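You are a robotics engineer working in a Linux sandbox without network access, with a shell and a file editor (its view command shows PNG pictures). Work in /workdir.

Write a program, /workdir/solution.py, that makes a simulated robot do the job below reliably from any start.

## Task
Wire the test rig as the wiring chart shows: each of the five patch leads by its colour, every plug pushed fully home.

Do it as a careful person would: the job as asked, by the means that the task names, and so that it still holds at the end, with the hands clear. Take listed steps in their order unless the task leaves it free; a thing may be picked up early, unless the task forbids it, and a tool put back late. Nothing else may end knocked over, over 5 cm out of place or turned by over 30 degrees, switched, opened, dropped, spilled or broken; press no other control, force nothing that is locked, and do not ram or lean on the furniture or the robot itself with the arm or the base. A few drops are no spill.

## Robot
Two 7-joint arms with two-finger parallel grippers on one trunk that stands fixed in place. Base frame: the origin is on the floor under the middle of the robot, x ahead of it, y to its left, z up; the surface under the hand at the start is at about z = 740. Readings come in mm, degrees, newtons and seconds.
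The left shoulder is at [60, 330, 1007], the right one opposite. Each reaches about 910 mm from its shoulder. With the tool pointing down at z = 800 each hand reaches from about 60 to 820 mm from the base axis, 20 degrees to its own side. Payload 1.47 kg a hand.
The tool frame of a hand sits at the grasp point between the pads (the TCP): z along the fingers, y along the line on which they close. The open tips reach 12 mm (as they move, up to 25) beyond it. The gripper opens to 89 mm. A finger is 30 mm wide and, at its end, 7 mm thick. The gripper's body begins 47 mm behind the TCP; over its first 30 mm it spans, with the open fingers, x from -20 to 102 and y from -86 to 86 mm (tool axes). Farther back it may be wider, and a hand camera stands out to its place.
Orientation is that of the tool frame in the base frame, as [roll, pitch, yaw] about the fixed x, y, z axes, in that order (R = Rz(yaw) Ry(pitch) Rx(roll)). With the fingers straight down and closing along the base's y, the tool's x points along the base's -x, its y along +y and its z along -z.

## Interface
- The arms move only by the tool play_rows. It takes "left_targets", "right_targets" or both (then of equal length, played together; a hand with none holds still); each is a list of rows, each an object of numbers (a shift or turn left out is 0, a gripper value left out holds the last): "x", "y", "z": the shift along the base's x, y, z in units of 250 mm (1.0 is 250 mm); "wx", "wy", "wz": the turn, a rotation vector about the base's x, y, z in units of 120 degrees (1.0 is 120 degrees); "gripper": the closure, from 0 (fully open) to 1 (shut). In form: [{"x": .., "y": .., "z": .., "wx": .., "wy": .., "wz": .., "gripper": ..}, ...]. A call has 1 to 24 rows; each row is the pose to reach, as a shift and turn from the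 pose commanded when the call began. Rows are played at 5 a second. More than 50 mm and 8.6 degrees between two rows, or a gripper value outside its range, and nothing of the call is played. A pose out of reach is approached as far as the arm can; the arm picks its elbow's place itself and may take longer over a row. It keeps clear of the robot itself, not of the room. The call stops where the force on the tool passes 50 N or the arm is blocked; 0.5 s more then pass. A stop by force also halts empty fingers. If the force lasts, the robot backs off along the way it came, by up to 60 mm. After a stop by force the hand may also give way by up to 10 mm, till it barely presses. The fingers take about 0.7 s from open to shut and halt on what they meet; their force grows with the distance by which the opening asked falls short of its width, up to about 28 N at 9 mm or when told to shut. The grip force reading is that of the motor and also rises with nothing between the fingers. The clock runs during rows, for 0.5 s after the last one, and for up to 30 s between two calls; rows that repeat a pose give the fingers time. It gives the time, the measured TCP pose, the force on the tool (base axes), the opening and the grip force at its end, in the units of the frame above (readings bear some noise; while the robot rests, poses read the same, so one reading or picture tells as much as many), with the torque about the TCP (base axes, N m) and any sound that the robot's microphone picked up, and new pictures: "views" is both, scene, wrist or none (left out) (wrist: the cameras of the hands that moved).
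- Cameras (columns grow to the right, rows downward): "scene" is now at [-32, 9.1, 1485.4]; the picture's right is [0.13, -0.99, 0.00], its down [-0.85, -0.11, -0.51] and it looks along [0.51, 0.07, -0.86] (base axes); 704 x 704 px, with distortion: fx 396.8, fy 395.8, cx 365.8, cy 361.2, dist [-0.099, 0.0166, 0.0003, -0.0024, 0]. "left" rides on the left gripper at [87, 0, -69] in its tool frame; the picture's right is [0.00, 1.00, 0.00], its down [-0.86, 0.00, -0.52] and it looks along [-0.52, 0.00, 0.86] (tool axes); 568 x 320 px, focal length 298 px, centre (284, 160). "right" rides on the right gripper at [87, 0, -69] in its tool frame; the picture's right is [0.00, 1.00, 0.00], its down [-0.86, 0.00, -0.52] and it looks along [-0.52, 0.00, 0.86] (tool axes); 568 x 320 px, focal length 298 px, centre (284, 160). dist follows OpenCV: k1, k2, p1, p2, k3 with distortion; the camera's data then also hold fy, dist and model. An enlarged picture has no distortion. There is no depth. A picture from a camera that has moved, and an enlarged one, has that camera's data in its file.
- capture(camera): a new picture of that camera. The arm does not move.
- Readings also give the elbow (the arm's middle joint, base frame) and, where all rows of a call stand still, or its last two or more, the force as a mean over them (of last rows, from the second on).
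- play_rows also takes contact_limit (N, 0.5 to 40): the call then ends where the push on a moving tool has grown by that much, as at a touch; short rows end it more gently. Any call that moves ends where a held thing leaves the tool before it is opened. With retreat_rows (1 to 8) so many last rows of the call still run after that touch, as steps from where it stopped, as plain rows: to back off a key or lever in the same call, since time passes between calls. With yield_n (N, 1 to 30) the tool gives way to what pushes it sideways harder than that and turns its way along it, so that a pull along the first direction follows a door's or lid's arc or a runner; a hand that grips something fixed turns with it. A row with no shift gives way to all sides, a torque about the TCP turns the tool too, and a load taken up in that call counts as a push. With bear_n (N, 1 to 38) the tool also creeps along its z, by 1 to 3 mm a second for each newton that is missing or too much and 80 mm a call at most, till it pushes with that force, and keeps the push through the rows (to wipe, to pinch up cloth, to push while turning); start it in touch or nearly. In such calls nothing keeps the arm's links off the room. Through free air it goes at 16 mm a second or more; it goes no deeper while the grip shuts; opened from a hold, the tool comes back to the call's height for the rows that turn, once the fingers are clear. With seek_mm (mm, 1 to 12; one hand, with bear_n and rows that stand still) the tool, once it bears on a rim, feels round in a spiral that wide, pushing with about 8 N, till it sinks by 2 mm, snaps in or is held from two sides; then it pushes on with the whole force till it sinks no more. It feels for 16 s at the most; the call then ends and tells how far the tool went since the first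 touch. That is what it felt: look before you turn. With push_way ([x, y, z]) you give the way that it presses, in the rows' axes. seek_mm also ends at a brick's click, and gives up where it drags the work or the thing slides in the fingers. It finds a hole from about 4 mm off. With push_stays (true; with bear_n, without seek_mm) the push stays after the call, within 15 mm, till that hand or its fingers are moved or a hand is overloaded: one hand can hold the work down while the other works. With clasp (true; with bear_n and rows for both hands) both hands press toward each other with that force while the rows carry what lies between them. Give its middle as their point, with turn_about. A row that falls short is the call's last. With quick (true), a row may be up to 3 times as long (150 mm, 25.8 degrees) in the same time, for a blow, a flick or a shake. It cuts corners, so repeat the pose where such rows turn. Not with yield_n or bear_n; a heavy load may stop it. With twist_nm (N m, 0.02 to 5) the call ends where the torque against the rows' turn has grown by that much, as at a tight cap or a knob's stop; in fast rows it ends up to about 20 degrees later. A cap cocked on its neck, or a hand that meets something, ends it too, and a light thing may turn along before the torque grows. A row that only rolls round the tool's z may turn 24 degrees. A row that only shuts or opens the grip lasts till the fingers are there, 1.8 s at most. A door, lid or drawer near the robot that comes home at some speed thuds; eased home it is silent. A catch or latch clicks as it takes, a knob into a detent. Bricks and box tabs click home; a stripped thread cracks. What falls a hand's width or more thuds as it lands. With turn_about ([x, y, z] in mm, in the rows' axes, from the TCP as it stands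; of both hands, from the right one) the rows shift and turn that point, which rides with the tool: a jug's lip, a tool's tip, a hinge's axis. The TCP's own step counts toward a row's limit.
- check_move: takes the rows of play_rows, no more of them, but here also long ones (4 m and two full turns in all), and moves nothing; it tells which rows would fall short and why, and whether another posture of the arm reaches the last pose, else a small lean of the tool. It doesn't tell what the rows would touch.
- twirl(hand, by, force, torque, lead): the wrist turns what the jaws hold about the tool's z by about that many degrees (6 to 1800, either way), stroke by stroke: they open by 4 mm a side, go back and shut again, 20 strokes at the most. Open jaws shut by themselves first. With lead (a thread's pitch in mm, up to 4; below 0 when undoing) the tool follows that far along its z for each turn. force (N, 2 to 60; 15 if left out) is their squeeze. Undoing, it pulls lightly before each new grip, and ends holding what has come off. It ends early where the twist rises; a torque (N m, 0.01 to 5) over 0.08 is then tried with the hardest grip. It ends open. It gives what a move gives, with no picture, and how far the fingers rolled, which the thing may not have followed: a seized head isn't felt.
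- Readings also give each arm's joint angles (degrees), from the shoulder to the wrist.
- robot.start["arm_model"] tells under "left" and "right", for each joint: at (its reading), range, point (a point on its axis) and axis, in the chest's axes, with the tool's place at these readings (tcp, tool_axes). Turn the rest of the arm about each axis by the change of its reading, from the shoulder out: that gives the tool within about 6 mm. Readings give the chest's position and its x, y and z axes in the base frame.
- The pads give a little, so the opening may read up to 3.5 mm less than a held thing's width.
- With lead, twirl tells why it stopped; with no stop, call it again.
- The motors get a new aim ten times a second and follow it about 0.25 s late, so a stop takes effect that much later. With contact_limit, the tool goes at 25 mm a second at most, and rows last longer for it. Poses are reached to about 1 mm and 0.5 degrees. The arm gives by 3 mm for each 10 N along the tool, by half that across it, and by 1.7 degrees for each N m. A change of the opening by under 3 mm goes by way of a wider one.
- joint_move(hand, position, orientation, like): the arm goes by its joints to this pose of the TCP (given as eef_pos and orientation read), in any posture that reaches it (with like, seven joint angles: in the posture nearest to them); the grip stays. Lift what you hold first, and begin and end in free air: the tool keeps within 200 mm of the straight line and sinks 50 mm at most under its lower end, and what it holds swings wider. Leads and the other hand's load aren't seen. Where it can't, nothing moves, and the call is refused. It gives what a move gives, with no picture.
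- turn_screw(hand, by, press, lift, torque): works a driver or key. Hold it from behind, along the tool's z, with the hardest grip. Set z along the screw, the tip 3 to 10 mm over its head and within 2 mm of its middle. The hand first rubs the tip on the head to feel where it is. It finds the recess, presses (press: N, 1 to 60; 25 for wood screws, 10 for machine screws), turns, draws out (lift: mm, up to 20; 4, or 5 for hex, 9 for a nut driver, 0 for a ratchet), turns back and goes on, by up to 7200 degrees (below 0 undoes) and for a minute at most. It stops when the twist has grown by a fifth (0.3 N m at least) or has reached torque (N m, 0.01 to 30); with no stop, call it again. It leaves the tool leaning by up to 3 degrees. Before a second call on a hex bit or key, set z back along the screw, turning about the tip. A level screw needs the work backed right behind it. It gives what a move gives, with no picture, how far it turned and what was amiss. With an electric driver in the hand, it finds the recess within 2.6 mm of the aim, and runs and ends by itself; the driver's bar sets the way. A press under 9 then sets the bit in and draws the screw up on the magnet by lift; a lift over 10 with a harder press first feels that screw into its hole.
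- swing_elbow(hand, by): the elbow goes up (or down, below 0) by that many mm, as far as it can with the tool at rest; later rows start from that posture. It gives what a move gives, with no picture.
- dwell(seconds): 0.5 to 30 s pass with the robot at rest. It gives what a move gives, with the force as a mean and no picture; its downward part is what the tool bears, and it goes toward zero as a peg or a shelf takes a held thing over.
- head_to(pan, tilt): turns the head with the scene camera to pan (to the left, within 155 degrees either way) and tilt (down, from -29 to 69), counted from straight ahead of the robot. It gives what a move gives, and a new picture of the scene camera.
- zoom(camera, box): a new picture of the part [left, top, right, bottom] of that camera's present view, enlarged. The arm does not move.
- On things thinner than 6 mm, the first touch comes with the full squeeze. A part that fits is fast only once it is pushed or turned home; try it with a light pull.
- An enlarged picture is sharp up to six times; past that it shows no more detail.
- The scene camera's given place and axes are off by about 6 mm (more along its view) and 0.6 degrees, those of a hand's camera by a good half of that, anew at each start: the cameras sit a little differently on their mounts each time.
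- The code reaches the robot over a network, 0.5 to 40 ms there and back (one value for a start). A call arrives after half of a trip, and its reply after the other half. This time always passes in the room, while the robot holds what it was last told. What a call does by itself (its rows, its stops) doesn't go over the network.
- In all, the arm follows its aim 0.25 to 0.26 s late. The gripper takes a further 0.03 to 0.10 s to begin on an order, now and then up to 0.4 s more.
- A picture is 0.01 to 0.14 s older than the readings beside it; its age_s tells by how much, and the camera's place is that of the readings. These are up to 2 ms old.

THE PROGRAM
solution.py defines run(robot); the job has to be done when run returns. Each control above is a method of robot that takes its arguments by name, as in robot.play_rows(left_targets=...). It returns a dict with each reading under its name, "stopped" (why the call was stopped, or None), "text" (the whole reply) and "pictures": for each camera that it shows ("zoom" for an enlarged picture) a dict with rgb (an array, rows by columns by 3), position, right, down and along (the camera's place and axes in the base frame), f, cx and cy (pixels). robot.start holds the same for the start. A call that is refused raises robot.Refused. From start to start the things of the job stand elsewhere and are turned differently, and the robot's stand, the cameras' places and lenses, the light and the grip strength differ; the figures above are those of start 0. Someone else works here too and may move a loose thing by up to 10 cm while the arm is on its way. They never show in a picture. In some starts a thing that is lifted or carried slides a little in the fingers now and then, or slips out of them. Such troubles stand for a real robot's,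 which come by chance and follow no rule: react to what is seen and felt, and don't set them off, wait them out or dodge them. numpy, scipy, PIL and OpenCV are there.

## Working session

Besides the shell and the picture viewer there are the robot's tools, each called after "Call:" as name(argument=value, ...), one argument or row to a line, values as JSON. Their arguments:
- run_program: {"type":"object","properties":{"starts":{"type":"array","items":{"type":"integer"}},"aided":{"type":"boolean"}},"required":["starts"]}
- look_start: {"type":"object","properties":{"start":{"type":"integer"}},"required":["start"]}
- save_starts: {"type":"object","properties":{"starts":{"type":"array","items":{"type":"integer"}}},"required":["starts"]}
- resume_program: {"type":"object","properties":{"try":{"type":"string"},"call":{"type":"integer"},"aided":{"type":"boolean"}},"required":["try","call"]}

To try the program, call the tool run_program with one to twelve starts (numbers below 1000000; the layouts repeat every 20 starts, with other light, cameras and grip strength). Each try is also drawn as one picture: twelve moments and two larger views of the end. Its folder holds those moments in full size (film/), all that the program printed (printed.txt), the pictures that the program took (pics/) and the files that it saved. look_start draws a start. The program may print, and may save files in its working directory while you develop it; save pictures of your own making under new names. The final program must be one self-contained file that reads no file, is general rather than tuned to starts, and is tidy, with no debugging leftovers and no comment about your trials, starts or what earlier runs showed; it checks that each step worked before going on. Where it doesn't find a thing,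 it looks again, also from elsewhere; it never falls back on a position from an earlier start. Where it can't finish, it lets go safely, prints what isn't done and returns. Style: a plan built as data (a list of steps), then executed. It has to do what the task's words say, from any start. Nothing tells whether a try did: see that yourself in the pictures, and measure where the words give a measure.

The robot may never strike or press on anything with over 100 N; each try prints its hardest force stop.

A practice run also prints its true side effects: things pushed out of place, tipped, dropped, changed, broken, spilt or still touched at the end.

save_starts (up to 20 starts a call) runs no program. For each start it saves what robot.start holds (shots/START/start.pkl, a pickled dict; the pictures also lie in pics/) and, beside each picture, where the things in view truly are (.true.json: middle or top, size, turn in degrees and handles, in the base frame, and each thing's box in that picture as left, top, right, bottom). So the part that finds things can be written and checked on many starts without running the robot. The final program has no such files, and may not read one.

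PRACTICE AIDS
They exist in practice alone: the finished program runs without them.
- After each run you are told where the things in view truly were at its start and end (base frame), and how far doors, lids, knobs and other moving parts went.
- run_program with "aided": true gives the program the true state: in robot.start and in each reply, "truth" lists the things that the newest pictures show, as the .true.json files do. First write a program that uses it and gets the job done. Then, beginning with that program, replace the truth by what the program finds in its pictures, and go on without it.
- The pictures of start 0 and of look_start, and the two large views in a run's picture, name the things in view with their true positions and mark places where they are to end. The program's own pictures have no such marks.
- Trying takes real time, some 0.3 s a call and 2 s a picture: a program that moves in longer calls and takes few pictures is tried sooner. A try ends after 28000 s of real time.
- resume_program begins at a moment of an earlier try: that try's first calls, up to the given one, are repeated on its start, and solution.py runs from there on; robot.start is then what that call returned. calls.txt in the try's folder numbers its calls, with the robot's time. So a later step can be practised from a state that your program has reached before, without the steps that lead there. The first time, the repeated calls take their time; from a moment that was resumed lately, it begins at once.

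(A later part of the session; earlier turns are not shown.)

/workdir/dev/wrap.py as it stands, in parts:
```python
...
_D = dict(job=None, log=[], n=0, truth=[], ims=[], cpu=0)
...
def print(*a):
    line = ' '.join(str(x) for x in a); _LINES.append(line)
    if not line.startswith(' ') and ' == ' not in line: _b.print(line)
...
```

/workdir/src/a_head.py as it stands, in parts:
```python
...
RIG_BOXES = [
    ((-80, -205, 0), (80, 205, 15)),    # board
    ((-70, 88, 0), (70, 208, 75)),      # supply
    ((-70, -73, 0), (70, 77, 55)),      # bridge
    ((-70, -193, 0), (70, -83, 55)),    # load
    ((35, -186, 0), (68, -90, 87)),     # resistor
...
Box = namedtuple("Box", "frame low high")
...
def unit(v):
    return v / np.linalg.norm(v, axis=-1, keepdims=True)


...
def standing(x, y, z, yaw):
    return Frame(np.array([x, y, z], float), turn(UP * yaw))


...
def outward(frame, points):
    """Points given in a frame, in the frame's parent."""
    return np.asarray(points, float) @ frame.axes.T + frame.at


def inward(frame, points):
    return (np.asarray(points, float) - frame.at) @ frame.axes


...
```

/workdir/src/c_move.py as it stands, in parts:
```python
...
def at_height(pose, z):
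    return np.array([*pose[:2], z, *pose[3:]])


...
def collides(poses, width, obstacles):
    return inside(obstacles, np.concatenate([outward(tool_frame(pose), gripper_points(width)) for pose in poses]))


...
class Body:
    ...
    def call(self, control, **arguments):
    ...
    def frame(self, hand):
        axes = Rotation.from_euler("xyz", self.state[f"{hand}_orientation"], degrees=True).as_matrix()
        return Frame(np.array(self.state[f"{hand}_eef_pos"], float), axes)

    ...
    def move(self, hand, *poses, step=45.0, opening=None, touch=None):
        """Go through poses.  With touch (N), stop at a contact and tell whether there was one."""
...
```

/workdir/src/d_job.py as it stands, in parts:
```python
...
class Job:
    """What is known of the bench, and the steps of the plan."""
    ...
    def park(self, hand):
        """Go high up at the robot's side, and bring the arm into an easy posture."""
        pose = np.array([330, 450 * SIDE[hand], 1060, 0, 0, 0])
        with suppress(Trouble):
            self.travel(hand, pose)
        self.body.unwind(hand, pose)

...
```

```bash
cd /workdir; cat dev/e9.py; cat dev/build.sh; ls runs | tail -8; cat runs/032*/dev.txt | tail -40; cat dev/wrap.py
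```

```text
def experiment(robot):
    job = _D['job'] = Job(robot); job.rig = standing(459, 39.5, 740.5, -0.7); hand = 'left'
    job.park('right')
    for pose in ([292, 102, 772, 19, 0, 43], [296, 113, 772, 10, 0, 41], [301, 61, 773, 11, 0, 41]):
        pose = np.array(pose, float); print(' ---', pose)
        job.park(hand); job.stand_by(hand)
        try:
            for y in (80, -50): job.travel(hand, np.array([pose[0] - 16 - 55, pose[1] - 5 + y, TRAVEL_Z, 0, 0, 10]), 89)
            print(' reach', job.body.can_reach(hand, [*job.route(hand, drawn_back(pose, STAND_OFF)), pose]))
            job.travel(hand, drawn_back(pose, STAND_OFF), 30); job.body.rest()
            print(' reach', job.body.can_reach(hand, [*job.route(hand, drawn_back(pose, STAND_OFF)), pose]))
            near = shifted(pose, 8 * UP); grip = grip_frame(52, 6)
            job.body.move(hand, drawn_back(near, 25), near, step=15)
            job.body.settle(hand, grip.at, outward(tool_frame(near), grip.at), 1.0)
        except Trouble as t: print(' trouble', t)
        job.let_go(hand)
#!/bin/bash
# build.sh final | dev [verbose] [experiment file]
cd /workdir
cat src/a_head.py src/b_see.py src/c_move.py src/d_job.py > solution.py
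if [ "$1" != final ]; then echo "VERBOSE = ${2:-0}" >> solution.py; cat dev/wrap.py >> solution.py; [ -n "$3" ] && cat "$3" >> solution.py; fi
python3 -c "import solution"
029_start167
030_start121
030_start140
030_start153
030_start156
030_start167
031_start153
032_start153
    9.2 l n9 [405.5, 411.1, 910.7, 0.3, -50.0, 0.3] F [0.1, -0.1, -0.2] w 88.8 0.1 q [65, -89, -83, 129, -36, 83, -167] el 1016 
    12.5 l n10 [219.5, 174.4, 992.0, -0.3, 0.0, 9.9] F [-0.3, -0.5, -0.1] w 88.8 0.0 q [77, -53, -28, 148, -14, 86, -119] el 1224 
    13.8 l n3 [221.2, 47.3, 989.1, 0.2, 0.1, 9.9] F [-0.9, -0.6, 0.1] w 88.8 0.0 q [88, -28, -28, 136, -4, 74, -116] el 1284 
 reach True
    16.8 l n12 [322.5, 114.3, 807.2, 19.0, -0.3, 43.3] F [0.2, -0.3, 0.5] w 29.9 0.1 q [75, 30, -56, 126, 46, 86, -172] el 1250 
 reach True
    19.2 l n4 [303.4, 104.3, 787.9, 19.8, -0.3, 40.1] F [9.6, 6.2, 20.9] w 29.9 0.1 q [80, 27, -56, 132, 48, 77, -170] el 1255 
 trouble the left hand strays from its way
    20.3 l n2 [303.1, 104.2, 787.5, 19.8, -0.3, 39.8] F [9.22, 6.5, 19.36] w 23.7 0.1 q [80, 27, -56, 132, 48, 77, -170] el 1255 
    22.6 l n5 [327.5, 114.8, 826.6, 18.8, 0.3, 43.0] F [0.3, -1.2, 0.3] w 23.7 0.1 q [76, 27, -58, 125, 43, 87, -169] el 1255 
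 --- [296. 113. 772.  10.   0.  41.]
22.6 call 12 == park ('left',) cpu 2
    25.5 l n12 [329.7, 450.7, 1059.7, 0.0, -0.6, 0.1] F [-0.3, 0.1, -0.2] w 23.7 0.0 q [54, -64, -43, 130, -38, 103, -159] el 1172 
    26.2 l n0 [330.1, 450.2, 1060.2, 0.1, -0.2, 0.0] F [-0.1, 0.1, 0.2] w 23.7 0.1 q [53, -63, -43, 130, -38, 102, -159] el 1174 
    28.7 l n9 [402.1, 408.4, 909.4, -0.3, -49.8, -0.2] F [-0.1, -0.5, 0.9] w 23.7 0.0 q [65, -92, -82, 129, -38, 84, -166] el 1007 
    32.0 l n10 [227.8, 190.2, 989.7, 0.3, 0.1, 10.0] F [-1.3, -0.3, -0.1] w 88.3 0.0 q [76, -55, -31, 149, -16, 88, -119] el 1210 
    33.2 l n3 [223.9, 57.2, 991.0, -0.2, 0.3, 10.0] F [-0.1, 0.1, 0.9] w 88.3 0.1 q [91, -31, -31, 137, -7, 75, -114] el 1283 
 reach True
    36.1 l n11 [328.2, 122.4, 810.0, 10.1, -0.3, 40.9] F [0.8, 0.4, -0.6] w 30.3 0.1 q [76, 29, -56, 124, 40, 85, -175] el 1247 
 reach True
    38.5 l n4 [303.8, 111.9, 786.0, 10.6, -0.1, 38.9] F [7.0, 4.6, 13.9] w 30.3 0.1 q [79, 28, -54, 130, 42, 78, -174] el 1250 
 trouble the left hand strays from its way
    39.6 l n2 [303.5, 111.4, 785.5, 10.5, -0.2, 38.7] F [5.96, 3.35, 13.47] w 24.1 0.0 q [80, 27, -54, 130, 43, 77, -174] el 1253 
    41.7 l n4 [332.3, 116.2, 825.7, 10.2, -0.1, 41.2] F [0.4, -0.2, 0.7] w 24.1 0.0 q [75, 28, -55, 122, 38, 86, -173] el 1254 
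 --- [301.  61. 773.  11.   0.  41.]
41.7 call 22 == park ('left',) cpu 2
    44.6 l n12 [332.6, 450.7, 1060.0, 0.2, 0.0, 0.2] F [0.7, -0.5, -0.3] w 24.1 0.1 q [52, -62, -43, 130, -38, 102, -160] el 1175 
    45.4 l n0 [329.8, 450.2, 1060.1, 0.2, 0.2, 0.1] F [-0.6, 0.6, -0.6] w 24.1 0.1 q [52, -62, -42, 130, -38, 102, -160] el 1177 
    47.9 l n9 [402.8, 410.1, 909.1, -0.4, -50.3, -0.2] F [-0.2, -0.4, 0.3] w 24.1 0.1 q [65, -91, -82, 129, -37, 84, -166] el 1007 
    51.1 l n10 [232.0, 135.6, 991.0, 0.0, -0.1, 9.8] F [-0.8, 0.2, -0.1] w 88.9 0.0 q [84, -46, -32, 144, -14, 82, -116] el 1242 
    52.3 l n3 [229.2, 6.1, 990.5, 0.0, 0.5, 9.9] F [0.3, -0.1, 0.0] w 88.9 0.0 q [96, -20, -34, 129, -3, 72, -115] el 1298 
 reach True
    55.6 l n10 [333.2, 64.8, 810.5, 11.1, -0.2, 41.0] F [0.2, -0.3, 0.7] w 29.4 0.1 q [78, 34, -54, 118, 46, 88, -171] el 1232 
 reach True
    58.1 l n4 [301.1, 64.0, 781.3, 11.1, 0.2, 41.1] F [0.3, 0.3, 0.0] w 29.4 0.1 q [80, 33, -51, 124, 48, 82, -172] el 1233 
    58.9 l n1 [301.4, 62.0, 780.0, 11.1, 0.2, 41.0] F [0.2, 0.5, 0.3] w 29.4 0.1 q [81, 34, -52, 123, 49, 82, -172] el 1230 
    59.6 l n1 [300.5, 60.9, 781.3, 11.0, 0.2, 41.0] F [-0.1, 0.9, 0.5] w 29.4 0.0 q [81, 34, -52, 123, 49, 82, -172] el 1233 
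    60.7 l n2 [300.5, 61.0, 781.3, 11.0, 0.2, 41.0] F [0.02, 0.2, -0.2] w 23.8 0.1 q [81, 34, -52, 123, 49, 82, -172] el 1233 
    62.0 l n4 [339.2, 69.0, 827.3, 11.1, 0.2, 41.0] F [-0.3, -0.2, 1.1] w 23.8 0.1 q [78, 33, -55, 116, 44, 90, -170] el 1234 
calls 34 pictures 0 cpu 2

# ================================================================ development logging
import pickle as _pickle, time as _time, traceback as _tb
_D = dict(job=None, log=[], n=0, truth=[], ims=[], cpu=0)
import builtins as _b
_LINES = []
def print(*a):
    line = ' '.join(str(x) for x in a); _LINES.append(line)
    if not line.startswith(' ') and ' == ' not in line: _b.print(line)
def _desc(p):
    e = p.axes[:, 2]; q = along(p.at, e)
    return (f"c{outward(p,[0,0,3]).round(1).tolist()} psi {np.degrees(np.arctan2(-e[1],-e[0])):.0f} tilt {90-np.degrees(np.arcsin(-e[2])):.1f} "
            f"roll {(heading(within(q,p))+45)%90-45:.0f}")
def _true(colour, at=None):
    T = [t for t in _D['truth'] if t['name'] == colour.split()[-1] + ' banana plug']
    if at is not None and T: T = [min(T, key=lambda t: np.linalg.norm(np.array(t['centre']) - at))]
    return [(t['centre'], t.get('yaw'), t.get('tilt')) for t in T]
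def _overlay(view, plug, colour, text='', size=260, mm=36):
    c = view.pixels(outward(plug, [0, 0, 3])); k = size / 2 / (mm * view.scale(plug.at))
    M = np.array([[k, 0, size / 2 - k * c[0]], [0, k, size / 2 - k * c[1]]])
    im = cv2.warpAffine(np.clip(view.image * 150, 0, 255).astype(np.uint8), M, (size, size), flags=cv2.INTER_CUBIC)
    P, n, f, w = find_edges(view, plug, colour, 1.5)
    for a, ww, ff in zip(view.pixels(P), w, f):
        q = M @ np.append(a, 1); cv2.circle(im, (int(q[0] * 16), int(q[1] * 16)), 14, (0, 255, 255) if ww > .5 and abs(ff) < .6 else (255, 0, 255), -1, cv2.LINE_AA, 4)
    q = M @ np.append(view.pixels(pin_tip(plug)), 1); cv2.circle(im, (int(q[0] * 16), int(q[1] * 16)), 30, (255, 255, 0), 1, cv2.LINE_AA, 4)
    cv2.putText(im, text, (3, 13), 0, .42, (255, 255, 255), 1, cv2.LINE_AA)
    return im
_call0 = Body.call
def _call(self, control, **kw):
    r = _D['reply'] = _call0(self, control, **kw); _D['n'] += 1
    if r.get('truth'): 
        names = {t['name'] for t in r['truth']}
        _D['truth'] = r['truth'] + [t for t in _D['truth'] if t['name'] not in names]
    if control in ('play_rows', 'joint_move'):
        h = kw.get('hand') or ('left' if 'left_targets' in kw else 'right')
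        extra = [l for l in r['text'].split('\n') if not l.startswith(('left_', 'right_', 'chest', 'head', 'clock', 'left j', 'right j', 'stops so'))]
        if VERBOSE or extra:
            print(f"    {r['clock']:.1f} {h[0]} n{len(kw.get(h+'_targets',[]))}", self.pose(h).round(1).tolist(), 'F', r.get(h+'_mean force', r[h+'_contact_force']), 'w', self.width(h), r[h + '_finger_force'],
                  'q', np.round(r[h + '_joint angles']).astype(int).tolist(), 'el', round(r[h + '_elbow'][2]), ' | '.join(extra).replace('the force on the tool changed by as much as was asked','touch').split('; the commanded')[0][:170])
    return r
Body.call = _call
_reach0 = Body.can_reach
def _reach(self, hand, poses):
    ok = _reach0(self, hand, poses)
    if not ok: print('   cannot reach', hand, poses[-1].round(0).tolist())
    return ok
Body.can_reach = _reach
_look0 = Eyes.look
def _look(self, camera, point, span):
    v = _look0(self, camera, point, span); s = self.body.state
    v.index = len(_D['log'])
    _D['log'].append((camera, _D['reply']['pictures']['zoom'], {k: x for k, x in s.items() if k != 'pictures'},
                      dict(error=self.errors[camera], grey=self.greys[camera], point=point, step=_D.get('step'), grips={k: tuple(g) for k, g in _D['job'].grips.items()}, rig=_D['job'].rig and tuple(_D['job'].rig), truth=_D['truth'], seated=dict(_D['job'].seated))))
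    return v
Eyes.look = _look
_stereo0 = stereo_plugs
def stereo_plugs(views, colour, near, solids):
    R = _stereo0(views, colour, near, solids)
    print(f'  stereo #{views[0].index}', colour, near.round(0).tolist(), 'true', _true(colour))
    for _, p in R:
        sh = [round(outline_share(v, p, colour), 2) for v in views]
        print('     found', _desc(p), sh, 'clutter', round(float(clutter(views, p)), 3))
        _D['ims'] += [_overlay(v, p, colour, f'#{v.index} stereo {s}') for v, s in zip(views, sh)]
    return R
_fit0 = fit_plug
def fit_plug(views, plug, colour, *a, **k):
    r = _fit0(views, plug, colour, *a, **k); _D['fit'] = (views, colour, r); return r
def _wrap(name, after=None):
    f0 = getattr(Job, name)
    def f(self, *a, **k):
        _D['job'] = self
        if name in ('connect', 'calibrate', 'find_rig', 'read_chart', 'inspect', 'recover', 'look_round', 'park', 'examine', 'draw_up', 'put_down'):
            if name in ('connect', 'calibrate', 'inspect'): _D['step'] = (name, *a)
            if name in ('connect', 'inspect'): _snapshot(self, (name, *a))
            print(f"{self.body.state.get('clock')} call {_D['n']} == {name} {[x for x in a if isinstance(x, str)] if name == 'draw_up' else a} cpu {_time.process_time():.0f}")
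        try: r = f0(self, *a, **k)
        finally:
            if after: after(self, *a)
        return r
    setattr(Job, name, f)
def _a_rig(s, *a):
    if s.rig: print('  rig', s.rig.at.round(1), round(heading(s.rig), 2), {k: e.round(2).tolist() for k, e in s.eyes.errors.items()}, [(c, len(n)) for c, _, n, _ in s.sightings], {k: g.round().tolist() for k, g in s.eyes.greys.items()})
def _a_chart(s, *a):
    if s.chart: print('  chart', s.chart.at.round(0), round(heading(s.chart), 1), s.wiring)
def _a_plug(s, hand, plug, colour):
    views, _, (p, sh) = _D['fit']; _D['colour'] = colour
    print(f'  refit #{views[0].index}', _desc(p), sh.round(2), 'true', _true(colour, p.at))
    _D['ims'] += [_overlay(v, p, colour, f'#{v.index} pre {x:.2f}') for v, x in zip(views, sh)]
def _a_close(s, hand, plug, grip, pose):
    _snapshot(s, ('closed', hand, _D['colour']))
    print('  closed', hand, 'pose', pose.round(0).tolist(), 'nominal', grip.at.round(1), 'held', hand in s.grips and s.grips[hand].at.round(1), 'w', s.body.width(hand), 'true', _true(_D['colour'], plug.at))
_stand0 = standing_plug
def standing_plug(views, colour, socket, ring):
    p = _stand0(views, colour, socket, ring)
    print(f'  standing #{views[0].index}', colour, p and ((p.at - socket - FRONT * UP).round(1).tolist(), [round(outline_share(v, p, colour), 2) for v in views]))
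    _D['ims'] += [_overlay(v, p or Frame(socket + FRONT * UP, DOWN), colour, f'#{v.index} stand {bool(p)}') for v in views]
    return p
_settle0 = Body.settle
def _settle(self, hand, local, target, tol):
    n = _D['n']; _settle0(self, hand, local, target, tol); _D['tip'] = (hand, local, target)
    if tol < 1: print('   settled', _D['n'] - n, (outward(self.frame(hand), local) - target).round(1))
Body.settle = _settle
_move0 = Body.move
def _move(self, hand, *p, **k):
    r = _move0(self, hand, *p, **k)
    if k.get('touch') == 6: print('   probe', r, (outward(self.frame(hand), _D['tip'][1]) - _D['tip'][2] + 4 * UP).round(1))
    return r
Body.move = _move
def _a_grip(s, hand, colour, socket):
    views = _D['fit'][0]; g = s.grips[hand]; p = attached(s.body.frame(hand), g); sh = [outline_share(v, p, colour) for v in views]
    print(f'  grip #{views[0].index}', _desc(p), np.round(sh, 2), 'true', _true(colour, p.at), 'held', g.at.round(1), 'slant', round(np.degrees(np.arctan2(g.axes[2, 2], g.axes[0, 2])), 1),
          'anchors', [(v.camera.at - nudged(v.given, s.eyes.errors[c]).at).round(1).tolist() for v, c in zip(views, (hand, other_hand(hand)))])
    _D['ims'] += [_overlay(v, p, colour, f'#{v.index} grip {x:.2f}') for v, x in zip(views, sh)]
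def _a_connect(s, colour, socket): print('  after', socket, s.socket(socket).round(1), _true(colour))
_way0 = Job.way_in
def _way(self, hand, socket):
    yaw, poses = _way0(self, hand, socket)
    print('  way in', hand, 'yaw', round(SIDE[hand] * (yaw - heading(self.rig))), 'gate rise', round(poses[-2][2] - poses[-1][2]), 'cramp', round(cramp(hand, poses)))
    return yaw, poses
Job.way_in = _way
_across0 = cable_across
def cable_across(view, socket, colour):
    r = _across0(view, socket, colour)
    if r or VERBOSE: print(f'  cable across #{view.index}', r)
    return r
_press0 = Body.press
def _press(self, hand, force):
    sunk = _press0(self, hand, force); z = outward(self.frame(hand), PAD_CORNER * [-1, 1, 1])[2] - min(map(_D['job'].socket, SOCKETS), key=lambda p: np.linalg.norm((p - outward(self.frame(hand), [0, 0, 25]))[:2]))[2]
    print('   pressed', force, 'clearance', round(z, 1), 'snap' in self.sounds, 'sunk', round(sunk, 2), 'F', self.state[hand + '_contact_force'], 'T', self.state[hand + '_torque'])
    return sunk
Body.press = _press
for _n, _a in dict(find_rig=_a_rig, calibrate=_a_rig, read_chart=_a_chart, sight_plug=_a_plug, close_on=_a_close, follow_rig=lambda s: print('  rig now', s.rig.at.round(1), round(heading(s.rig), 2)), park=None, examine=None, draw_up=None, put_down=None, sight_grip=_a_grip, connect=_a_connect, recover=None, look_round=None, inspect=None).items():
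    if hasattr(Job, _n): _wrap(_n, _a)
def _snapshot(job, label):
    e = job.eyes
    pics = {k: {**{a: b for a, b in p.items() if a != 'rgb'}, 'shape': p['rgb'].shape} for k, p in e.pictures.items()}
    _D.setdefault('states', []).append(dict(label=label, clock=job.body.state.get('clock'), state=_pickle.dumps(dict(
        pics=pics, mounts={k: tuple(m) for k, m in e.mounts.items()}, errors=e.errors, greys=e.greys, rig=tuple(job.rig), chart=tuple(job.chart), wiring=job.wiring,
        seated=job.seated, entered=job.entered, hints=job.hints, grips={k: tuple(m) for k, m in job.grips.items()}, body={k: v for k, v in job.body.state.items() if k not in ('pictures', 'truth')}))))
def _restore(robot, blob):
    s = _pickle.loads(blob); start = robot.start
    pics = {k: {**p, 'rgb': np.zeros(p['shape'], np.uint8)} for k, p in s['pics'].items()}
    robot.start = {**s['body'], **start, 'pictures': pics}
    job = _D['job'] = Job(robot); e = job.eyes
    e.mounts = {k: Frame(*m) for k, m in s['mounts'].items()}; e.errors, e.greys = s['errors'], s['greys']
    job.rig, job.chart = Frame(*s['rig']), Frame(*s['chart']); job.grips = {k: Frame(*m) for k, m in s['grips'].items()}
    job.wiring, job.seated, job.entered, job.hints = s['wiring'], s['seated'], s['entered'], s['hints']
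    return job
_recover0 = Job.recover
def _recover(self):
    _D['troubles'] = _D.get('troubles', 0) + 1
    if _D['troubles'] > globals().get('MAX_TROUBLES', 25): raise RuntimeError('too many troubles')
    _recover0(self)
Job.recover = _recover
_run0 = run
def run(robot):
    try: (globals().get('experiment') or _run0)(robot)
    except Exception: print(_tb.format_exc())
    _pickle.dump(_D['log'], open('log.pkl', 'wb')); _pickle.dump(_D.get('states'), open('states.pkl', 'wb'))
    ims = _D['ims']
    for k in range(0, len(ims), 28):
        part = ims[k:k + 28] + [0 * ims[0]] * (-len(ims[k:k + 28]) % 7)
        cv2.imwrite(f'fits{k // 28}.png', np.vstack([np.hstack(part[i:i + 7]) for i in range(0, len(part), 7)])[:, :, ::-1])
    print('calls', _D['n'], 'pictures', len(_D['log']), 'cpu', round(_time.process_time()))
    open('dev.txt', 'w').write('\n'.join(_LINES) + '\n')
```

```bash
cd /workdir; cat src/b_see.py
```

```text
# ---------------------------------------------------------------- pictures

def camera_frame(picture):
    axes = np.stack([picture["right"], picture["down"], picture["along"]], 1)
    return Frame(np.array(picture["position"], float), Rotation.from_matrix(axes).as_matrix())


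def sample(image, u, v):
    return cv2.remap(image, u.astype(np.float32), v.astype(np.float32), cv2.INTER_LINEAR,
                     borderMode=cv2.BORDER_REPLICATE)


class View:
    """A picture without distortion, scaled so that the load's grey panel reads 1."""

    def __init__(self, picture, mount_error, grey):
        self.given = camera_frame(picture)
        self.camera, self.f = nudged(self.given, mount_error), picture["f"]
        self.fingers, self.blind = [], []       # boxes that hide a plug; boxes against which it is not told
        self.centre = np.array([picture["cx"], picture["cy"]]) - 0.5
        self.image = cv2.GaussianBlur(picture["rgb"].astype(np.float32), (0, 0), 0.7) / np.float32(grey)

    def pixels(self, points, camera=None):
        p = inward(camera or self.camera, points)
        return self.centre + self.f * p[..., :2] / np.maximum(p[..., 2:], 1.0)

    def scale(self, points):
        """Pixels to a mm at these points."""
        return self.f / np.maximum(inward(self.camera, points)[..., 2], 1.0)

    def shows(self, pixels, margin=0.0):
        size = np.array(self.image.shape[1::-1]) - 1
        return np.all((pixels >= margin) & (pixels <= size - margin), axis=-1)

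    def ray(self, pixel):
        return self.camera.at, unit(self.camera.axes @ np.append((pixel - self.centre) / self.f, 1))

    def colours(self, pixels):
        return sample(self.image, np.atleast_2d(pixels[..., 0]), np.atleast_2d(pixels[..., 1]))


def colour_level(rgb, colour, strictness=1.0):
    """How far pixels lie beyond the level from which they count as of a lead colour."""
    if colour in BLACKS:
        weight, level = BLACKS[colour]
        tint = np.maximum(np.ptp(rgb, axis=-1) - 0.03, 0)
        return -np.log(rgb.max(axis=-1) + weight * tint + 0.05) - strictness * level
    logs = np.log(rgb + 0.05)
    return np.min([logs @ np.float32(weights) - strictness * level for weights, level in HUES[colour]], axis=0)


def likeness(level):
    return np.clip(0.5 + level / 0.2, 0, 1)


def peak_offset(before, at, after):
    return np.clip(0.5 * (after - before) / np.maximum(2 * at - before - after, 1e-9), -0.5, 0.5)


# ---------------------------------------------------------------- the rig and the chart

def ring_map(view, plane, half_size, step, radius, width):
    """On a plane's grid: how well a circle's edge lies round each point, from 0 to 1."""
    a, b = np.meshgrid(*(np.arange(-h, h + step / 2, step) for h in half_size), indexing="ij")
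    pixels = view.pixels(outward(plane, np.stack([a, b, 0 * a], -1)))
    flat = cv2.GaussianBlur(np.sqrt(view.colours(pixels)), (0, 0), max(0.3 / step, 0.5))
    slope = (cv2.Sobel(flat, cv2.CV_32F, 0, 1) + 1j * cv2.Sobel(flat, cv2.CV_32F, 1, 0)) / (8 * step)
    edges = (slope ** 2).sum(axis=2) * view.shows(pixels)
    edges /= np.abs(edges) + 0.04 ** 2
    n = int((radius + 3 * width) / step)
    a, b = np.mgrid[-n:n + 1, -n:n + 1] * step
    ring = np.exp(-0.5 * ((np.hypot(a, b) - radius) / width) ** 2)
    return fftconvolve(edges, ring / ring.sum() * np.exp(-2j * np.arctan2(b, a)), "same").real


def ring_centre(view, guess, reach):
    """The middle of the socket ring near a point, at that point's height, or None."""
    step, half = 0.25, reach + RING_RADIUS + 2
    if not view.shows(view.pixels(guess), RING_RADIUS * view.scale(guess)):
        return None
    score = ring_map(view, Frame(guess, np.eye(3)), (half, half), step, RING_RADIUS, 0.5)
    rim = int((RING_RADIUS + 2) / step)
    inner = score[rim:-rim, rim:-rim]
    i, j = np.add(np.unravel_index(inner.argmax(), inner.shape), rim)
    if score[i, j] < 0.45:
        return None
    cell = [i + peak_offset(*score[i - 1:i + 2, j]), j + peak_offset(*score[i, j - 1:j + 2])]
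    return guess + np.append(np.array(cell) * step - half, 0)


def match_rings(view, pattern, guess, reach, plane, half_size):
    """The standing frame within reach (x, y, yaw) of a guess at which a pattern of rings fits
    best, and how well it fits."""
    score = ring_map(view, plane, half_size, 1.0, RING_RADIUS + 0.3, 1.0).astype(np.float32)
    eye = inward(plane, view.camera.at)
    best = np.array([*guess.at[:2], heading(guess)])
    for spans, steps, slack in ((reach, (5, 5, 1.5), 9), ((8, 8, 2), (1, 1, 0.5), 3)):
        blurred = cv2.GaussianBlur(maximum_filter(score, slack), (0, 0), 1.0)
        xs, ys, yaws = (c + np.arange(-s, s + d / 2, d) for c, s, d in zip(best, spans, steps))
        places = np.array(list(product(xs, ys, [guess.at[2]])))
        fits = []
        for yaw in yaws:
            p = inward(plane, places[:, None] + pattern @ turn(UP * yaw).T)
            p = eye + (p - eye) * (eye[2] / (eye[2] - p[..., 2:]))
            fits.append(sample(blurred, p[..., 1] + half_size[1], p[..., 0] + half_size[0]).mean(axis=1))
        k, i = np.unravel_index(np.argmax(fits), (len(yaws), len(places)))
        best = np.array([*places[i, :2], yaws[k]])
    return standing(best[0], best[1], guess.at[2], best[2]), float(fits[k][i])


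def match_rig(view, guess, reach):
    plane = Frame(guess.at + 55 * UP, np.eye(3))
    return match_rings(view, SOCKET_POINTS, guess, reach, plane, (reach[0] + 150, reach[1] + 220))


def match_chart(view, guess, reach):
    axes = guess.axes @ np.stack([CHART_UP, [0, 1, 0], np.cross(CHART_UP, [0, 1, 0])], 1)
    plane = Frame(outward(guess, 188 * CHART_UP), axes)
    return match_rings(view, CHART_DOTS, guess, reach, plane, (reach[0] + 120, reach[1] + 240))


def read_wiring(view, chart):
    """For each lead colour, the sockets whose dots in the chart's diagram have that colour."""
    spot = np.array([a * CHART_UP + [0, b, 0] for a, b in product((-2, -1, 0, 1, 2), repeat=2)])
    wiring = {colour: [] for colour in SHADES}
    for name, dot in zip(SOCKETS, CHART_DOTS):
        dot_pixels = view.pixels(outward(chart, dot + spot))
        rgb = np.median(view.colours(dot_pixels)[0], axis=0)
        levels = {colour: colour_level(rgb, colour, 0.55) for colour in wiring}
        colour = max(levels, key=levels.get)
        if levels[colour] > 0:
            wiring[colour].append(name)
    return wiring


def sight_rings(view, rig):
    """The numbers of the sockets whose rings a view shows near their places, and their pixels."""
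    centres = [ring_centre(view, point, 5) for point in outward(rig, SOCKET_POINTS)]
    numbers = [k for k, centre in enumerate(centres) if centre is not None]
    return numbers, view.pixels(np.reshape([centres[k] for k in numbers], (-1, 3)))


def adjust(rig, sightings):
    """The rig's frame and each camera's error on its mount that best explain the sightings:
    (camera, view, socket numbers, their pixels)."""
    cameras = sorted({sighting[0] for sighting in sightings})

    def split(x):
        return standing(*x[:4]), dict(zip(cameras, x[4:].reshape(-1, 6)))

    def misfit(x):
        frame, errors = split(x)
        parts = [[(x[2] - TABLE_Z) / 2.0]]
        for camera, error in errors.items():
            parts.append(error / np.repeat((6, 0.6) if camera == "scene" else (3.5, 0.35), 3))
        for camera, view, numbers, pixels in sightings:
            points = outward(frame, SOCKET_POINTS[numbers])
            miss = (view.pixels(points, nudged(view.given, errors[camera])) - pixels) / view.scale(points)[:, None]
            parts.append(miss.ravel() / (0.4 if camera == "scene" else 0.2))
        return np.concatenate(parts)

    start = np.concatenate([rig.at, [heading(rig)], np.zeros(6 * len(cameras))])
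    rough = least_squares(misfit, start)
    return split(least_squares(misfit, rough.x, loss="soft_l1").x)


# ---------------------------------------------------------------- plugs

def plug_spots(view, colour, scale):
    """Places in a picture that look like a plug's body: (score, pixel, direction of the pin)."""
    zoom = 0.5 / scale
    glare = cv2.getStructuringElement(cv2.MORPH_ELLIPSE, (2 * int(5 * scale) + 1,) * 2)
    level = cv2.morphologyEx(colour_level(view.image, colour, (1 + PALEST[colour]) / 2), cv2.MORPH_CLOSE, glare)
    like = cv2.resize(likeness(level), None, fx=zoom, fy=zoom, interpolation=cv2.INTER_AREA)
    v, u = np.mgrid[-28:29:2, -28:29:2]
    angles = np.radians(np.arange(0, 360, 15))
    responses = []
    for angle in angles:
        along = u * np.cos(angle) + v * np.sin(angle)
        side = np.abs(v * np.cos(angle) - u * np.sin(angle))
        parts = ((0.85, (side <= 4.5) & (np.abs(along) <= 12)),
                 (0.15, (side <= 1.5) & (along >= -24) & (along <= -16)),
                 (-0.5, (side >= 10) & (side <= 13) & (np.abs(along) <= 18)),
                 (-0.3, (side <= 6) & (along >= 21) & (along <= 26)),
                 (-0.25, (side >= 6) & (side <= 11) & (along >= -25) & (along <= -20)))
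        kernel = sum(weight * mask / mask.sum() for weight, mask in parts)
        responses.append(cv2.filter2D(like, -1, kernel.astype(np.float32), borderType=cv2.BORDER_REPLICATE))
    best, which = np.max(responses, axis=0), np.argmax(responses, axis=0)
    spots = []
    for v, u in np.argwhere((best == maximum_filter(best, 7)) & (best > 0.42)):
        pixel, angle = (np.array([u, v]) + 0.5) / zoom - 0.5, angles[which[v, u]]
        spots.append((float(best[v, u]), pixel, np.array([np.cos(angle), np.sin(angle)])))
    kept = []
    for spot in sorted(spots, key=lambda s: -s[0]):
        if all(np.linalg.norm(spot[1] - other[1]) > 12 * scale for other in kept):
            kept.append(spot)
    return kept


def outline(view, plug, colour):
    """Points on the outline of a plug where a view can show it, and their outward normals."""
    eye = inward(plug, view.camera.at)
    sight = along(eye, unit(-eye))

    def flat(points):
        p = inward(sight, points)
        return (p[..., :2] / p[..., 2:] * np.linalg.norm(eye)).astype(np.float32)

    core = np.array(list(product((-1, 1), repeat=3))) * (BODY - ROUNDING)
    hull = core[cv2.convexHull(flat(core), returnPoints=False)[:, 0]]
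    points, normals = [], []
    for a, b in zip(hull, np.roll(hull, -1, axis=0)):
        normal = unit(np.cross(b - a, a - eye))
        normal *= np.sign(normal @ a)
        count = int(np.linalg.norm(flat(b) - flat(a)) / (2.0 if a[2] != b[2] else 0.8))
        for share in (np.arange(count) + 0.5) / max(count, 1):
            points.append(a + share * (b - a) + ROUNDING * normal)
            normals.append(normal)
    across = unit(np.cross(UP, eye) + 1e-9)
    clear = [p[2] > 0 or abs(p @ across) > BOOT[0][1] + 0.6 for p in points]
    for (z, radius), normal in product(np.linspace(*BOOT, 5), (across, -across)):
        points.append(z * UP + radius * normal)
        normals.append(normal)
        clear.append(cv2.pointPolygonTest(flat(hull), flat(points[-1]).tolist(), True) < -ROUNDING - 0.8)
    points, normals = outward(plug, points)[clear], (normals @ plug.axes.T)[clear]
    seen = view.shows(view.pixels(points), 4)
    for boxes, depth in ((view.fingers, 1e6 if colour in BLACKS else 1), (view.blind, 1e6)):
        for box in boxes:
            seen &= crossings(box, view.camera.at, points - normals) > depth
    return points[seen], normals[seen]


def find_edges(view, plug, colour, reach):
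    """Along the outline's normals: how many mm farther out the colour ends, and how surely."""
    points, normals = outline(view, plug, colour)
    if not len(points):
        return points, normals, np.zeros(0), np.zeros(0)
    step, pad = 0.2, 5
    offsets = np.arange(-round(reach / step) - pad, round(reach / step) + pad + 1) * step
    lines = points[:, None] + normals[:, None] * offsets[:, None]
    beside = 0.4 * np.cross(normals, unit(points - view.camera.at))[:, None]
    rgb = sum(view.colours(view.pixels(lines + k * beside)) for k in (-1, 0, 1)) / 3
    level = colour_level(rgb, colour, PALEST[colour])
    inside, outside = level[:, :-2 * pad], level[:, 2 * pad:]
    sure = likeness(inside) * np.clip((inside - outside - 0.05) / 0.2, 0, 1)
    root = np.sqrt(rgb)
    slope = np.linalg.norm(root[:, pad + 1:1 - pad] - root[:, pad - 1:-1 - pad], axis=2)
    offsets = offsets[pad:-pad]
    score = slope * sure * (1 - 0.7 * likeness(outside)) * np.exp(-0.7 * (offsets / reach) ** 2)
    best = np.clip(np.argmax(score, axis=1), 1, len(offsets) - 2)
    rows = np.arange(len(points))
    found = offsets[best] + step * peak_offset(*(slope[rows, best + k] for k in (-1, 0, 1)))
    return points, normals, found, sure[rows, best] * np.clip(slope[rows, best] / 0.03, 0, 1)


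def outline_share(view, plug, colour):
    """The share of a plug's outline that lies on edges of its colour."""
    _, _, found, sure = find_edges(view, plug, colour, 1.5)
    return float(np.sum(sure * np.exp(-(found / 0.7) ** 2)) / max(len(found), 12))


def fit_plug(views, plug, colour, prior=None, slack=(30, 30, 30, 60, 60, 30), reaches=(5, 3, 2, 1.2, 1)):
    """Move a plug's frame till its outline lies on the colour's edges in all views.  Slack says how
    far it may be from the prior, along and about the prior's axes.  Also gives each view's share
    of the outline that fits."""
    prior = prior or plug
    for reach in reaches:
        edges = [find_edges(view, plug, colour, reach) for view in views]
        points, normals, found, sure = map(np.concatenate, zip(*edges))
        levers = np.radians(np.cross(points - plug.at, normals))
        slopes = np.vstack([np.hstack([normals @ prior.axes, levers @ prior.axes]), np.eye(6)])
        local = within(prior, plug)
        turned = np.degrees(np.cross(UP, local.axes[:, 2])) + heading(local) * UP
        wanted = np.concatenate([found, -local.at, -turned])
        change = np.zeros(6)
        for _ in range(5):
            left = (wanted - slopes @ change)[:-6]
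            weight = np.append(np.sqrt(sure / (1 + (left / (0.25 * reach)) ** 2)) / 0.6, 1 / np.array(slack))
            change = np.linalg.lstsq(slopes * weight[:, None], wanted * weight, rcond=None)[0]
        plug = attached(prior, Frame(local.at + change[:3], turn(change[3:]) @ local.axes))
    return plug, np.array([outline_share(view, plug, colour) for view in views])


def stereo_plugs(views, colour, near, solids):
    """The plugs of a colour that two views show round a point, outside some solid boxes, as
    (share of the outline that fits, plug), the clearest first."""
    spots = [plug_spots(view, colour, view.scale(near))[:7] for view in views]
    finds = []
    for (_, pixel, way), (_, other_pixel, _) in product(*spots):
        rays = [views[0].ray(pixel), views[1].ray(other_pixel)]
        middle, miss = closest_point(rays)
        if miss > 5 or middle[2] > TABLE_Z + 160 or inside(solids, middle + 15 * UP):
            continue
        sight = rays[0][1]
        flat = unit(views[0].ray(pixel + way)[1] - sight)
        fits = []
        for sign, dip, roll in product((1, -1), np.radians([-30, 0, 30, 60]), (-20, 20)):
            start = along(middle, unit(sign * flat * np.cos(dip) + sight * np.sin(dip)))
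            fits.append(fit_plug(views, nudged(start, [0, 0, 0, 0, 0, roll]), colour, reaches=(6, 4, 3, 2)))
        plug, shares = fit_plug(views, max(fits, key=lambda fit: fit[1].sum())[0], colour, reaches=(2, 1.2, 1))
        whole = all(view.shows(view.pixels(plug.at), FRONT * view.scale(plug.at)) for view in views)
        sunk = inside(solids, plug.at + [(5, 0, 0), (-5, 0, 0), (0, 5, 0), (0, -5, 0)])
        needed = 0.62 if plug.at[2] < TABLE_Z + 30 else 0.72
        if whole and not sunk and shares.min() > 0.3 and shares.mean() > needed:
            finds.append((shares.mean(), plug))
    kept = []
    for share, plug in sorted(finds, key=lambda find: -find[0]):
        if all(np.linalg.norm(plug.at - other.at) > 11 for _, other in kept):
            kept.append((share, plug))
    return kept


def standing_plug(views, colour, socket, ring_colour):
    """The plug of a colour that stands in the socket at a point, or None."""
    home = Frame(socket + FRONT * UP, DOWN)
    for view in views:
        view.blind = [Box(Frame(socket, np.eye(3)), (-9, -9, 0), (9, 9, 2))] if colour == ring_colour else []
    fits = [fit_plug(views, nudged(home, [0, 0, -rise, 0, 0, roll]), colour, home, (0.5, 0.5, 10, 1, 1, 60), (3, 2, 1))
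            for rise, roll in product((0, 5, 10), (0, 22, 45, -22))]
    plug, shares = max(fits, key=lambda fit: fit[1].sum())
    return plug if shares.sum() > 0.9 else None


def held_plug(views, colour, prior, width):
    """The plug between the pads, where it may have slid and turned.  A wide grip is on its edges."""
    fits = []
    for tilts in ((0, -20, 20), (-42, 42)):
        for slide, tilt, roll in product((0, -7, 7), tilts, (0,) if width < 14.5 else (-35, 35)):
            start = nudged(nudged(prior, [0, 0, slide, 0, tilt, 0]), [0, 0, 0, 0, 0, roll])
            fits.append(fit_plug(views, start, colour, prior, (8, 1, 8, 2, 25 + abs(tilt), 3 + abs(roll))))
        plug, shares = max(fits, key=lambda fit: fit[1].sum())
        if shares.min() > 0.75:
            break
    return plug, shares


def follow_pin(view, plug):
    """A plug's frame, tipped about its y if the pin's edges then clearly fit better to a side view."""
    def fit(frame):
        across = unit(np.cross(frame.axes[:, 2], frame.at - view.camera.at))
        axis = outward(frame, np.outer(FRONT + np.arange(2, PIN - 2, 0.5), UP))
        lines = axis[:, None] + np.outer(np.add.outer([-PIN_RADIUS, PIN_RADIUS], [-0.35, 0.35]), across)
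        steps = np.linalg.norm(np.diff(np.sqrt(view.colours(view.pixels(lines))), axis=1)[:, ::2], axis=2)
        return np.mean(steps / (steps + 0.06))

    changes = np.array(list(product(np.arange(-1, 1.1, 0.25), np.arange(-9, 9.1, 0.5))))
    frames = [nudged(nudged(plug, [shift, 0, FRONT, 0, tilt, 0]), [0, 0, -FRONT, 0, 0, 0]) for shift, tilt in changes]
    scores = [fit(frame) for frame in frames] - changes ** 2 @ [0.05, 0.001]
    return frames[scores.argmax()] if scores.max() > max(0.58, fit(plug) + 0.08) else plug


def cable_across(view, socket, colour):
    """Whether a view shows a cable of a colour close by the ring of the socket at a point."""
    circle = np.array([turn(UP * angle)[:, 0] for angle in range(0, 360, 4)])
    rgb = view.colours(view.pixels(socket + np.multiply.outer((10.5, 11, 11.5), circle)))
    return likeness(colour_level(rgb, colour, PALEST[colour])).mean() > 0.04


def clutter(views, plug):
    """How much contrast the views show beside a plug, where the fingers come down."""
    strips = [[(-BODY[0], side * y, z) for y in range(14, 23)] for side, z in product((1, -1), range(-15, 15, 3))]
    points = outward(along(plug.at, plug.axes[:, 2]), strips)
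    return sum(np.abs(np.diff(view.colours(view.pixels(points)), axis=1)).mean() for view in views)
```

```bash
cd /workdir; ls runs/032_start153 runs/032_start153/film; cat runs/032_start153/calls.txt | head -20
```

```text
runs/032_start153:
calls.txt
dev.txt
film
film.png
log.pkl
pics
printed.txt
solution.py
states.pkl

runs/032_start153/film:
00_0s.png
01_5s.png
02_13s.png
03_18s.png
04_26s.png
05_32s.png
06_37s.png
07_45s.png
08_51s.png
09_57s.png
10_62s.png
11_62s.png
1 3.4 s play_rows
2 5.0 s joint_move
3 6.2 s play_rows
4 6.9 s joint_move
5 9.2 s play_rows
6 12.5 s play_rows
7 13.8 s play_rows
8 13.8 s check_move
9 16.8 s play_rows
10 17.8 s dwell
11 17.8 s check_move
12 19.2 s play_rows
13 20.3 s play_rows
14 22.6 s play_rows
15 25.5 s play_rows
16 26.2 s joint_move
17 28.7 s play_rows
18 32.0 s play_rows
19 33.2 s play_rows
20 33.2 s check_move
```

View /workdir/runs/032_start153/film/03_18s.png

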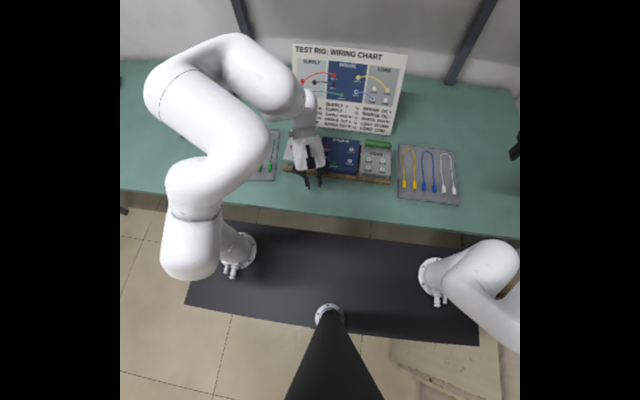

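View /workdir/runs/032_start153/film/09_57s.png

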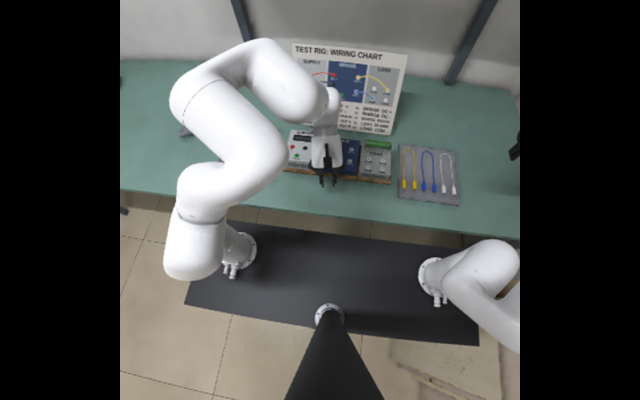

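```bash
cd /workdir; cat > dev/e10.py <<'EOF'
def experiment(robot):
    job = _D['job'] = Job(robot); job.rig = standing(459, 39.5, 740.5, -0.7); hand = 'left'; B = job.body
    job.park('right'); job.park(hand)
    cases = [(-156, 64, 19, 43), (-160, 73, 10, 41)] + [(x, 148, 0, lean) for lean in (30, 45, 60) for x in (-125, -150, -175, -200)] + [(-160, y, 0, 45) for y in (70, 50, 35, 226, 246, 261)]
    for x, y, yaw, lean in cases:
        pose = np.array([*outward(job.rig, [x, y, 32]), yaw, 0, lean])
        try:
            if B.pose(hand)[2] < 900: B.move(hand, at_height(B.pose(hand), 900), opening=24)
            B.move(hand, at_height(pose, 900), at_height(pose, 850), opening=24)
            B.call('dwell', seconds=0.6); F0, T0 = np.array(B.state[hand + '_contact_force']), np.array(B.state[hand + '_torque'])
            hit = B.move(hand, pose, step=4, touch=12)
            B.call('dwell', seconds=0.6)
            F, T = np.array(B.state[hand + '_contact_force']), np.array(B.state[hand + '_torque']); fr = B.frame(hand)
            line = ''
            if hit and np.linalg.norm(F) > 2:
                p = fr.at + 1000 * np.cross(F, T) / (F @ F); d = unit(F)
                q = p + d * (815.5 - p[2]) / d[2]
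                line = f'on top plane: rig {inward(job.rig, q).round(0)} tool {inward(fr, q).round(0)}'
            edge = outward(job.rig, [-70, np.clip(y, 88, 208), 75])
            print('case', x, y, yaw, lean, 'hit', hit, 'tcp', inward(job.rig, fr.at).round(1), B.pose(hand)[3:].round(1), 'F', F, 'T', T, 'edge in tool', inward(fr, edge).round(0), line, 'model', collides([B.pose(hand)], 24, [Box(job.rig, *c) for c in RIG_BOXES]), 'q7', B.state[hand + '_joint angles'][5:])
        except Trouble as t: print('trouble', t)
EOF
dev/build.sh dev 0 dev/e10.py
```

```text
(no output)
```

Call:
run_program(
  starts=[153],
  aided=true,
)

```text
start 153: the program ran to its end; ended at 181 s after 103 calls; force stops 0; side effects: none; picture: runs/033_start153/film.png
truly, at the start (base frame, mm): red patch lead middle [466.0, 482.0, 748.0]; red banana plug middle [359.0, 488.0, 751.0], turned -82.0 degrees; red banana plug middle [364.0, 448.0, 751.0], turned -82.0 degrees; black patch lead middle [476.0, 407.0, 748.0]; black banana plug middle [369.0, 412.0, 751.0], turned -82.0 degrees; black banana plug middle [375.0, 373.0, 751.0], turned -82.0 degrees; green patch lead middle [487.0, 332.0, 748.0]; green banana plug middle [380.0, 337.0, 751.0], turned -82.0 degrees; green banana plug middle [385.0, 298.0, 751.0], turned -82.0 degrees; yellow patch lead middle [485.0, -238.0, 748.0]; yellow banana plug middle [380.0, -216.0, 751.0], turned -91.0 degrees; yellow banana plug middle [380.0, -256.0, 751.0], turned -91.0 degrees; blue patch lead middle [484.0, -314.0, 748.0]; blue banana plug middle [379.0, -292.0, 751.0], turned -91.0 degrees; blue banana plug middle [379.0, -332.0, 751.0], turned -91.0 degrees; test rig middle [459.0, 40.0, 783.0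], turned -91.0 degrees
truly, at the end (base frame, mm): red patch lead middle [466.0, 482.0, 748.0]; red banana plug middle [359.0, 488.0, 751.0], turned -82.0 degrees; red banana plug middle [364.0, 448.0, 751.0], turned -82.0 degrees; black patch lead middle [476.0, 407.0, 748.0]; black banana plug middle [369.0, 412.0, 751.0], turned -82.0 degrees; black banana plug middle [375.0, 373.0, 751.0], turned -82.0 degrees; green patch lead middle [487.0, 332.0, 748.0]; green banana plug middle [380.0, 337.0, 751.0], turned -82.0 degrees; green banana plug middle [385.0, 298.0, 751.0], turned -82.0 degrees; yellow patch lead middle [485.0, -238.0, 748.0]; yellow banana plug middle [380.0, -216.0, 751.0], turned -91.0 degrees; yellow banana plug middle [380.0, -256.0, 751.0], turned -91.0 degrees; blue patch lead middle [484.0, -314.0, 748.0]; blue banana plug middle [379.0, -292.0, 751.0], turned -91.0 degrees; blue banana plug middle [379.0, -332.0, 751.0], turned -91.0 degrees; first lead tray middle [444.0, 403.0, 744.0], turned -82.0 degrees
-24.  -1. -52.]  model True q7 [80.4, -175.3]
case -150 148 0 45 hit True tcp [-150.8  146.5   54.8] [ 0.1  0.  44.6] F [-0.9  0.1  2.4] T [ 0.03 -0.19 -0.04] edge in tool [-43.   0. -71.] on top plane: rig [-80. 153.  75.] tool [-36.   5. -64.] model False q7 [77.7, -174.0]
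case -175 148 0 45 hit True tcp [-174.1  147.3   48.4] [-0.2  0.3 45.2] F [ 0.3 -0.8  0.3] T [ 0.03 -0.04  0.  ] edge in tool [-54.  -0. -93.]  model False q7 [75.5, -173.6]
case -200 148 0 45 hit False tcp [-199.3  147.8   33.1] [-0.2 -0.2 45.1] F [ 0.4 -0.2  0.7] T [ 0.03 -0.02  0.04] edge in tool [ -62.   -1. -121.]  model False q7 [70.8, -173.7]
case -125 148 0 60 hit True tcp [-126.2  148.5   81.3] [ 0.2 -0.1 59.9] F [ 1.2 -0.3  1.4] T [ 0.07 -0.13  0.  ] edge in tool [-34.  -1. -45.]  model False q7 [98.6, -175.2]
case -150 148 0 60 hit True tcp [-149.6  148.2   81.1] [ 0.1  0.3 59.8] F [-0.6 -0.6  2.7] T [-0.05 -0.26 -0.01] edge in tool [-45.  -1. -66.] on top plane: rig [-56. 137.  75.] tool [-52. -13. -78.] model False q7 [96.1, -174.4]
case -175 148 0 60 hit True tcp [-176.2  149.6   76.7] [ 0.1 -0.1 60.1] F [ 0.  -0.3  0. ] T [ 0.   -0.03  0.01] edge in tool [-54.  -3. -91.]  model False q7 [93.0, -174.6]
case -200 148 0 60 hit True tcp [-199.2  147.4   38.6] [-0.  -0.1 59.8] F [-1.3 -0.5  2.4] T [-0.01 -0.24  0.  ] edge in tool [ -34.   -1. -130.] on top plane: rig [-123.  146.   75.] tool [ -7.  -2. -85.] model True q7 [85.8, -175.7]
case -160 70 0 45 hit True tcp [-159.5   68.3   54.7] [ 0.1 -0.1 44.5] F [-0.3  0.   0.5] T [ 0.02 -0.17  0.01] edge in tool [-50.  19. -77.]  model False q7 [76.8, -165.4]
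case -160 50 0 45 hit False tcp [-158.3   50.2   34.4] [-0.   0.  44.4] F [-1.3  0.3  4.3] T [ 0.   -0.49  0.06] edge in tool [-35.  37. -91.]  model True q7 [74.4, -164.8]
case -160 35 0 45 hit False tcp [-159.1   33.9   34.3] [ 0.3  0.  44.2] F [-1.1  1.   3.7] T [-0.06 -0.34  0.05] edge in tool [-36.  53. -92.]  model True q7 [74.3, -163.1]
case -160 226 0 45 hit False tcp [-160.5  226.5   31.2] [ 0.2 -0.1 45.3] F [-0.7 -0.4  0.3] T [-0.02  0.03 -0.01] edge in tool [-32. -20. -95.]  model True q7 [72.2, -176.1]
case -160 246 0 45 hit False tcp [-160.9  244.7   33.3] [ 0.2 -0.1 44.8] F [0.8 0.  0.2] T [0.01 0.04 0.02] edge in tool [-35. -38. -93.]  model True q7 [71.8, -173.0]
case -160 261 0 45 hit False tcp [-159.8  261.7   31.7] [ 0.1  0.1 45. ] F [0.1 0.6 0. ] T [-0.01 -0.01 -0.01] edge in tool [-32. -55. -94.]  model True q7 [74.5, -159.9]
calls 103 pictures 0 cpu 3
```

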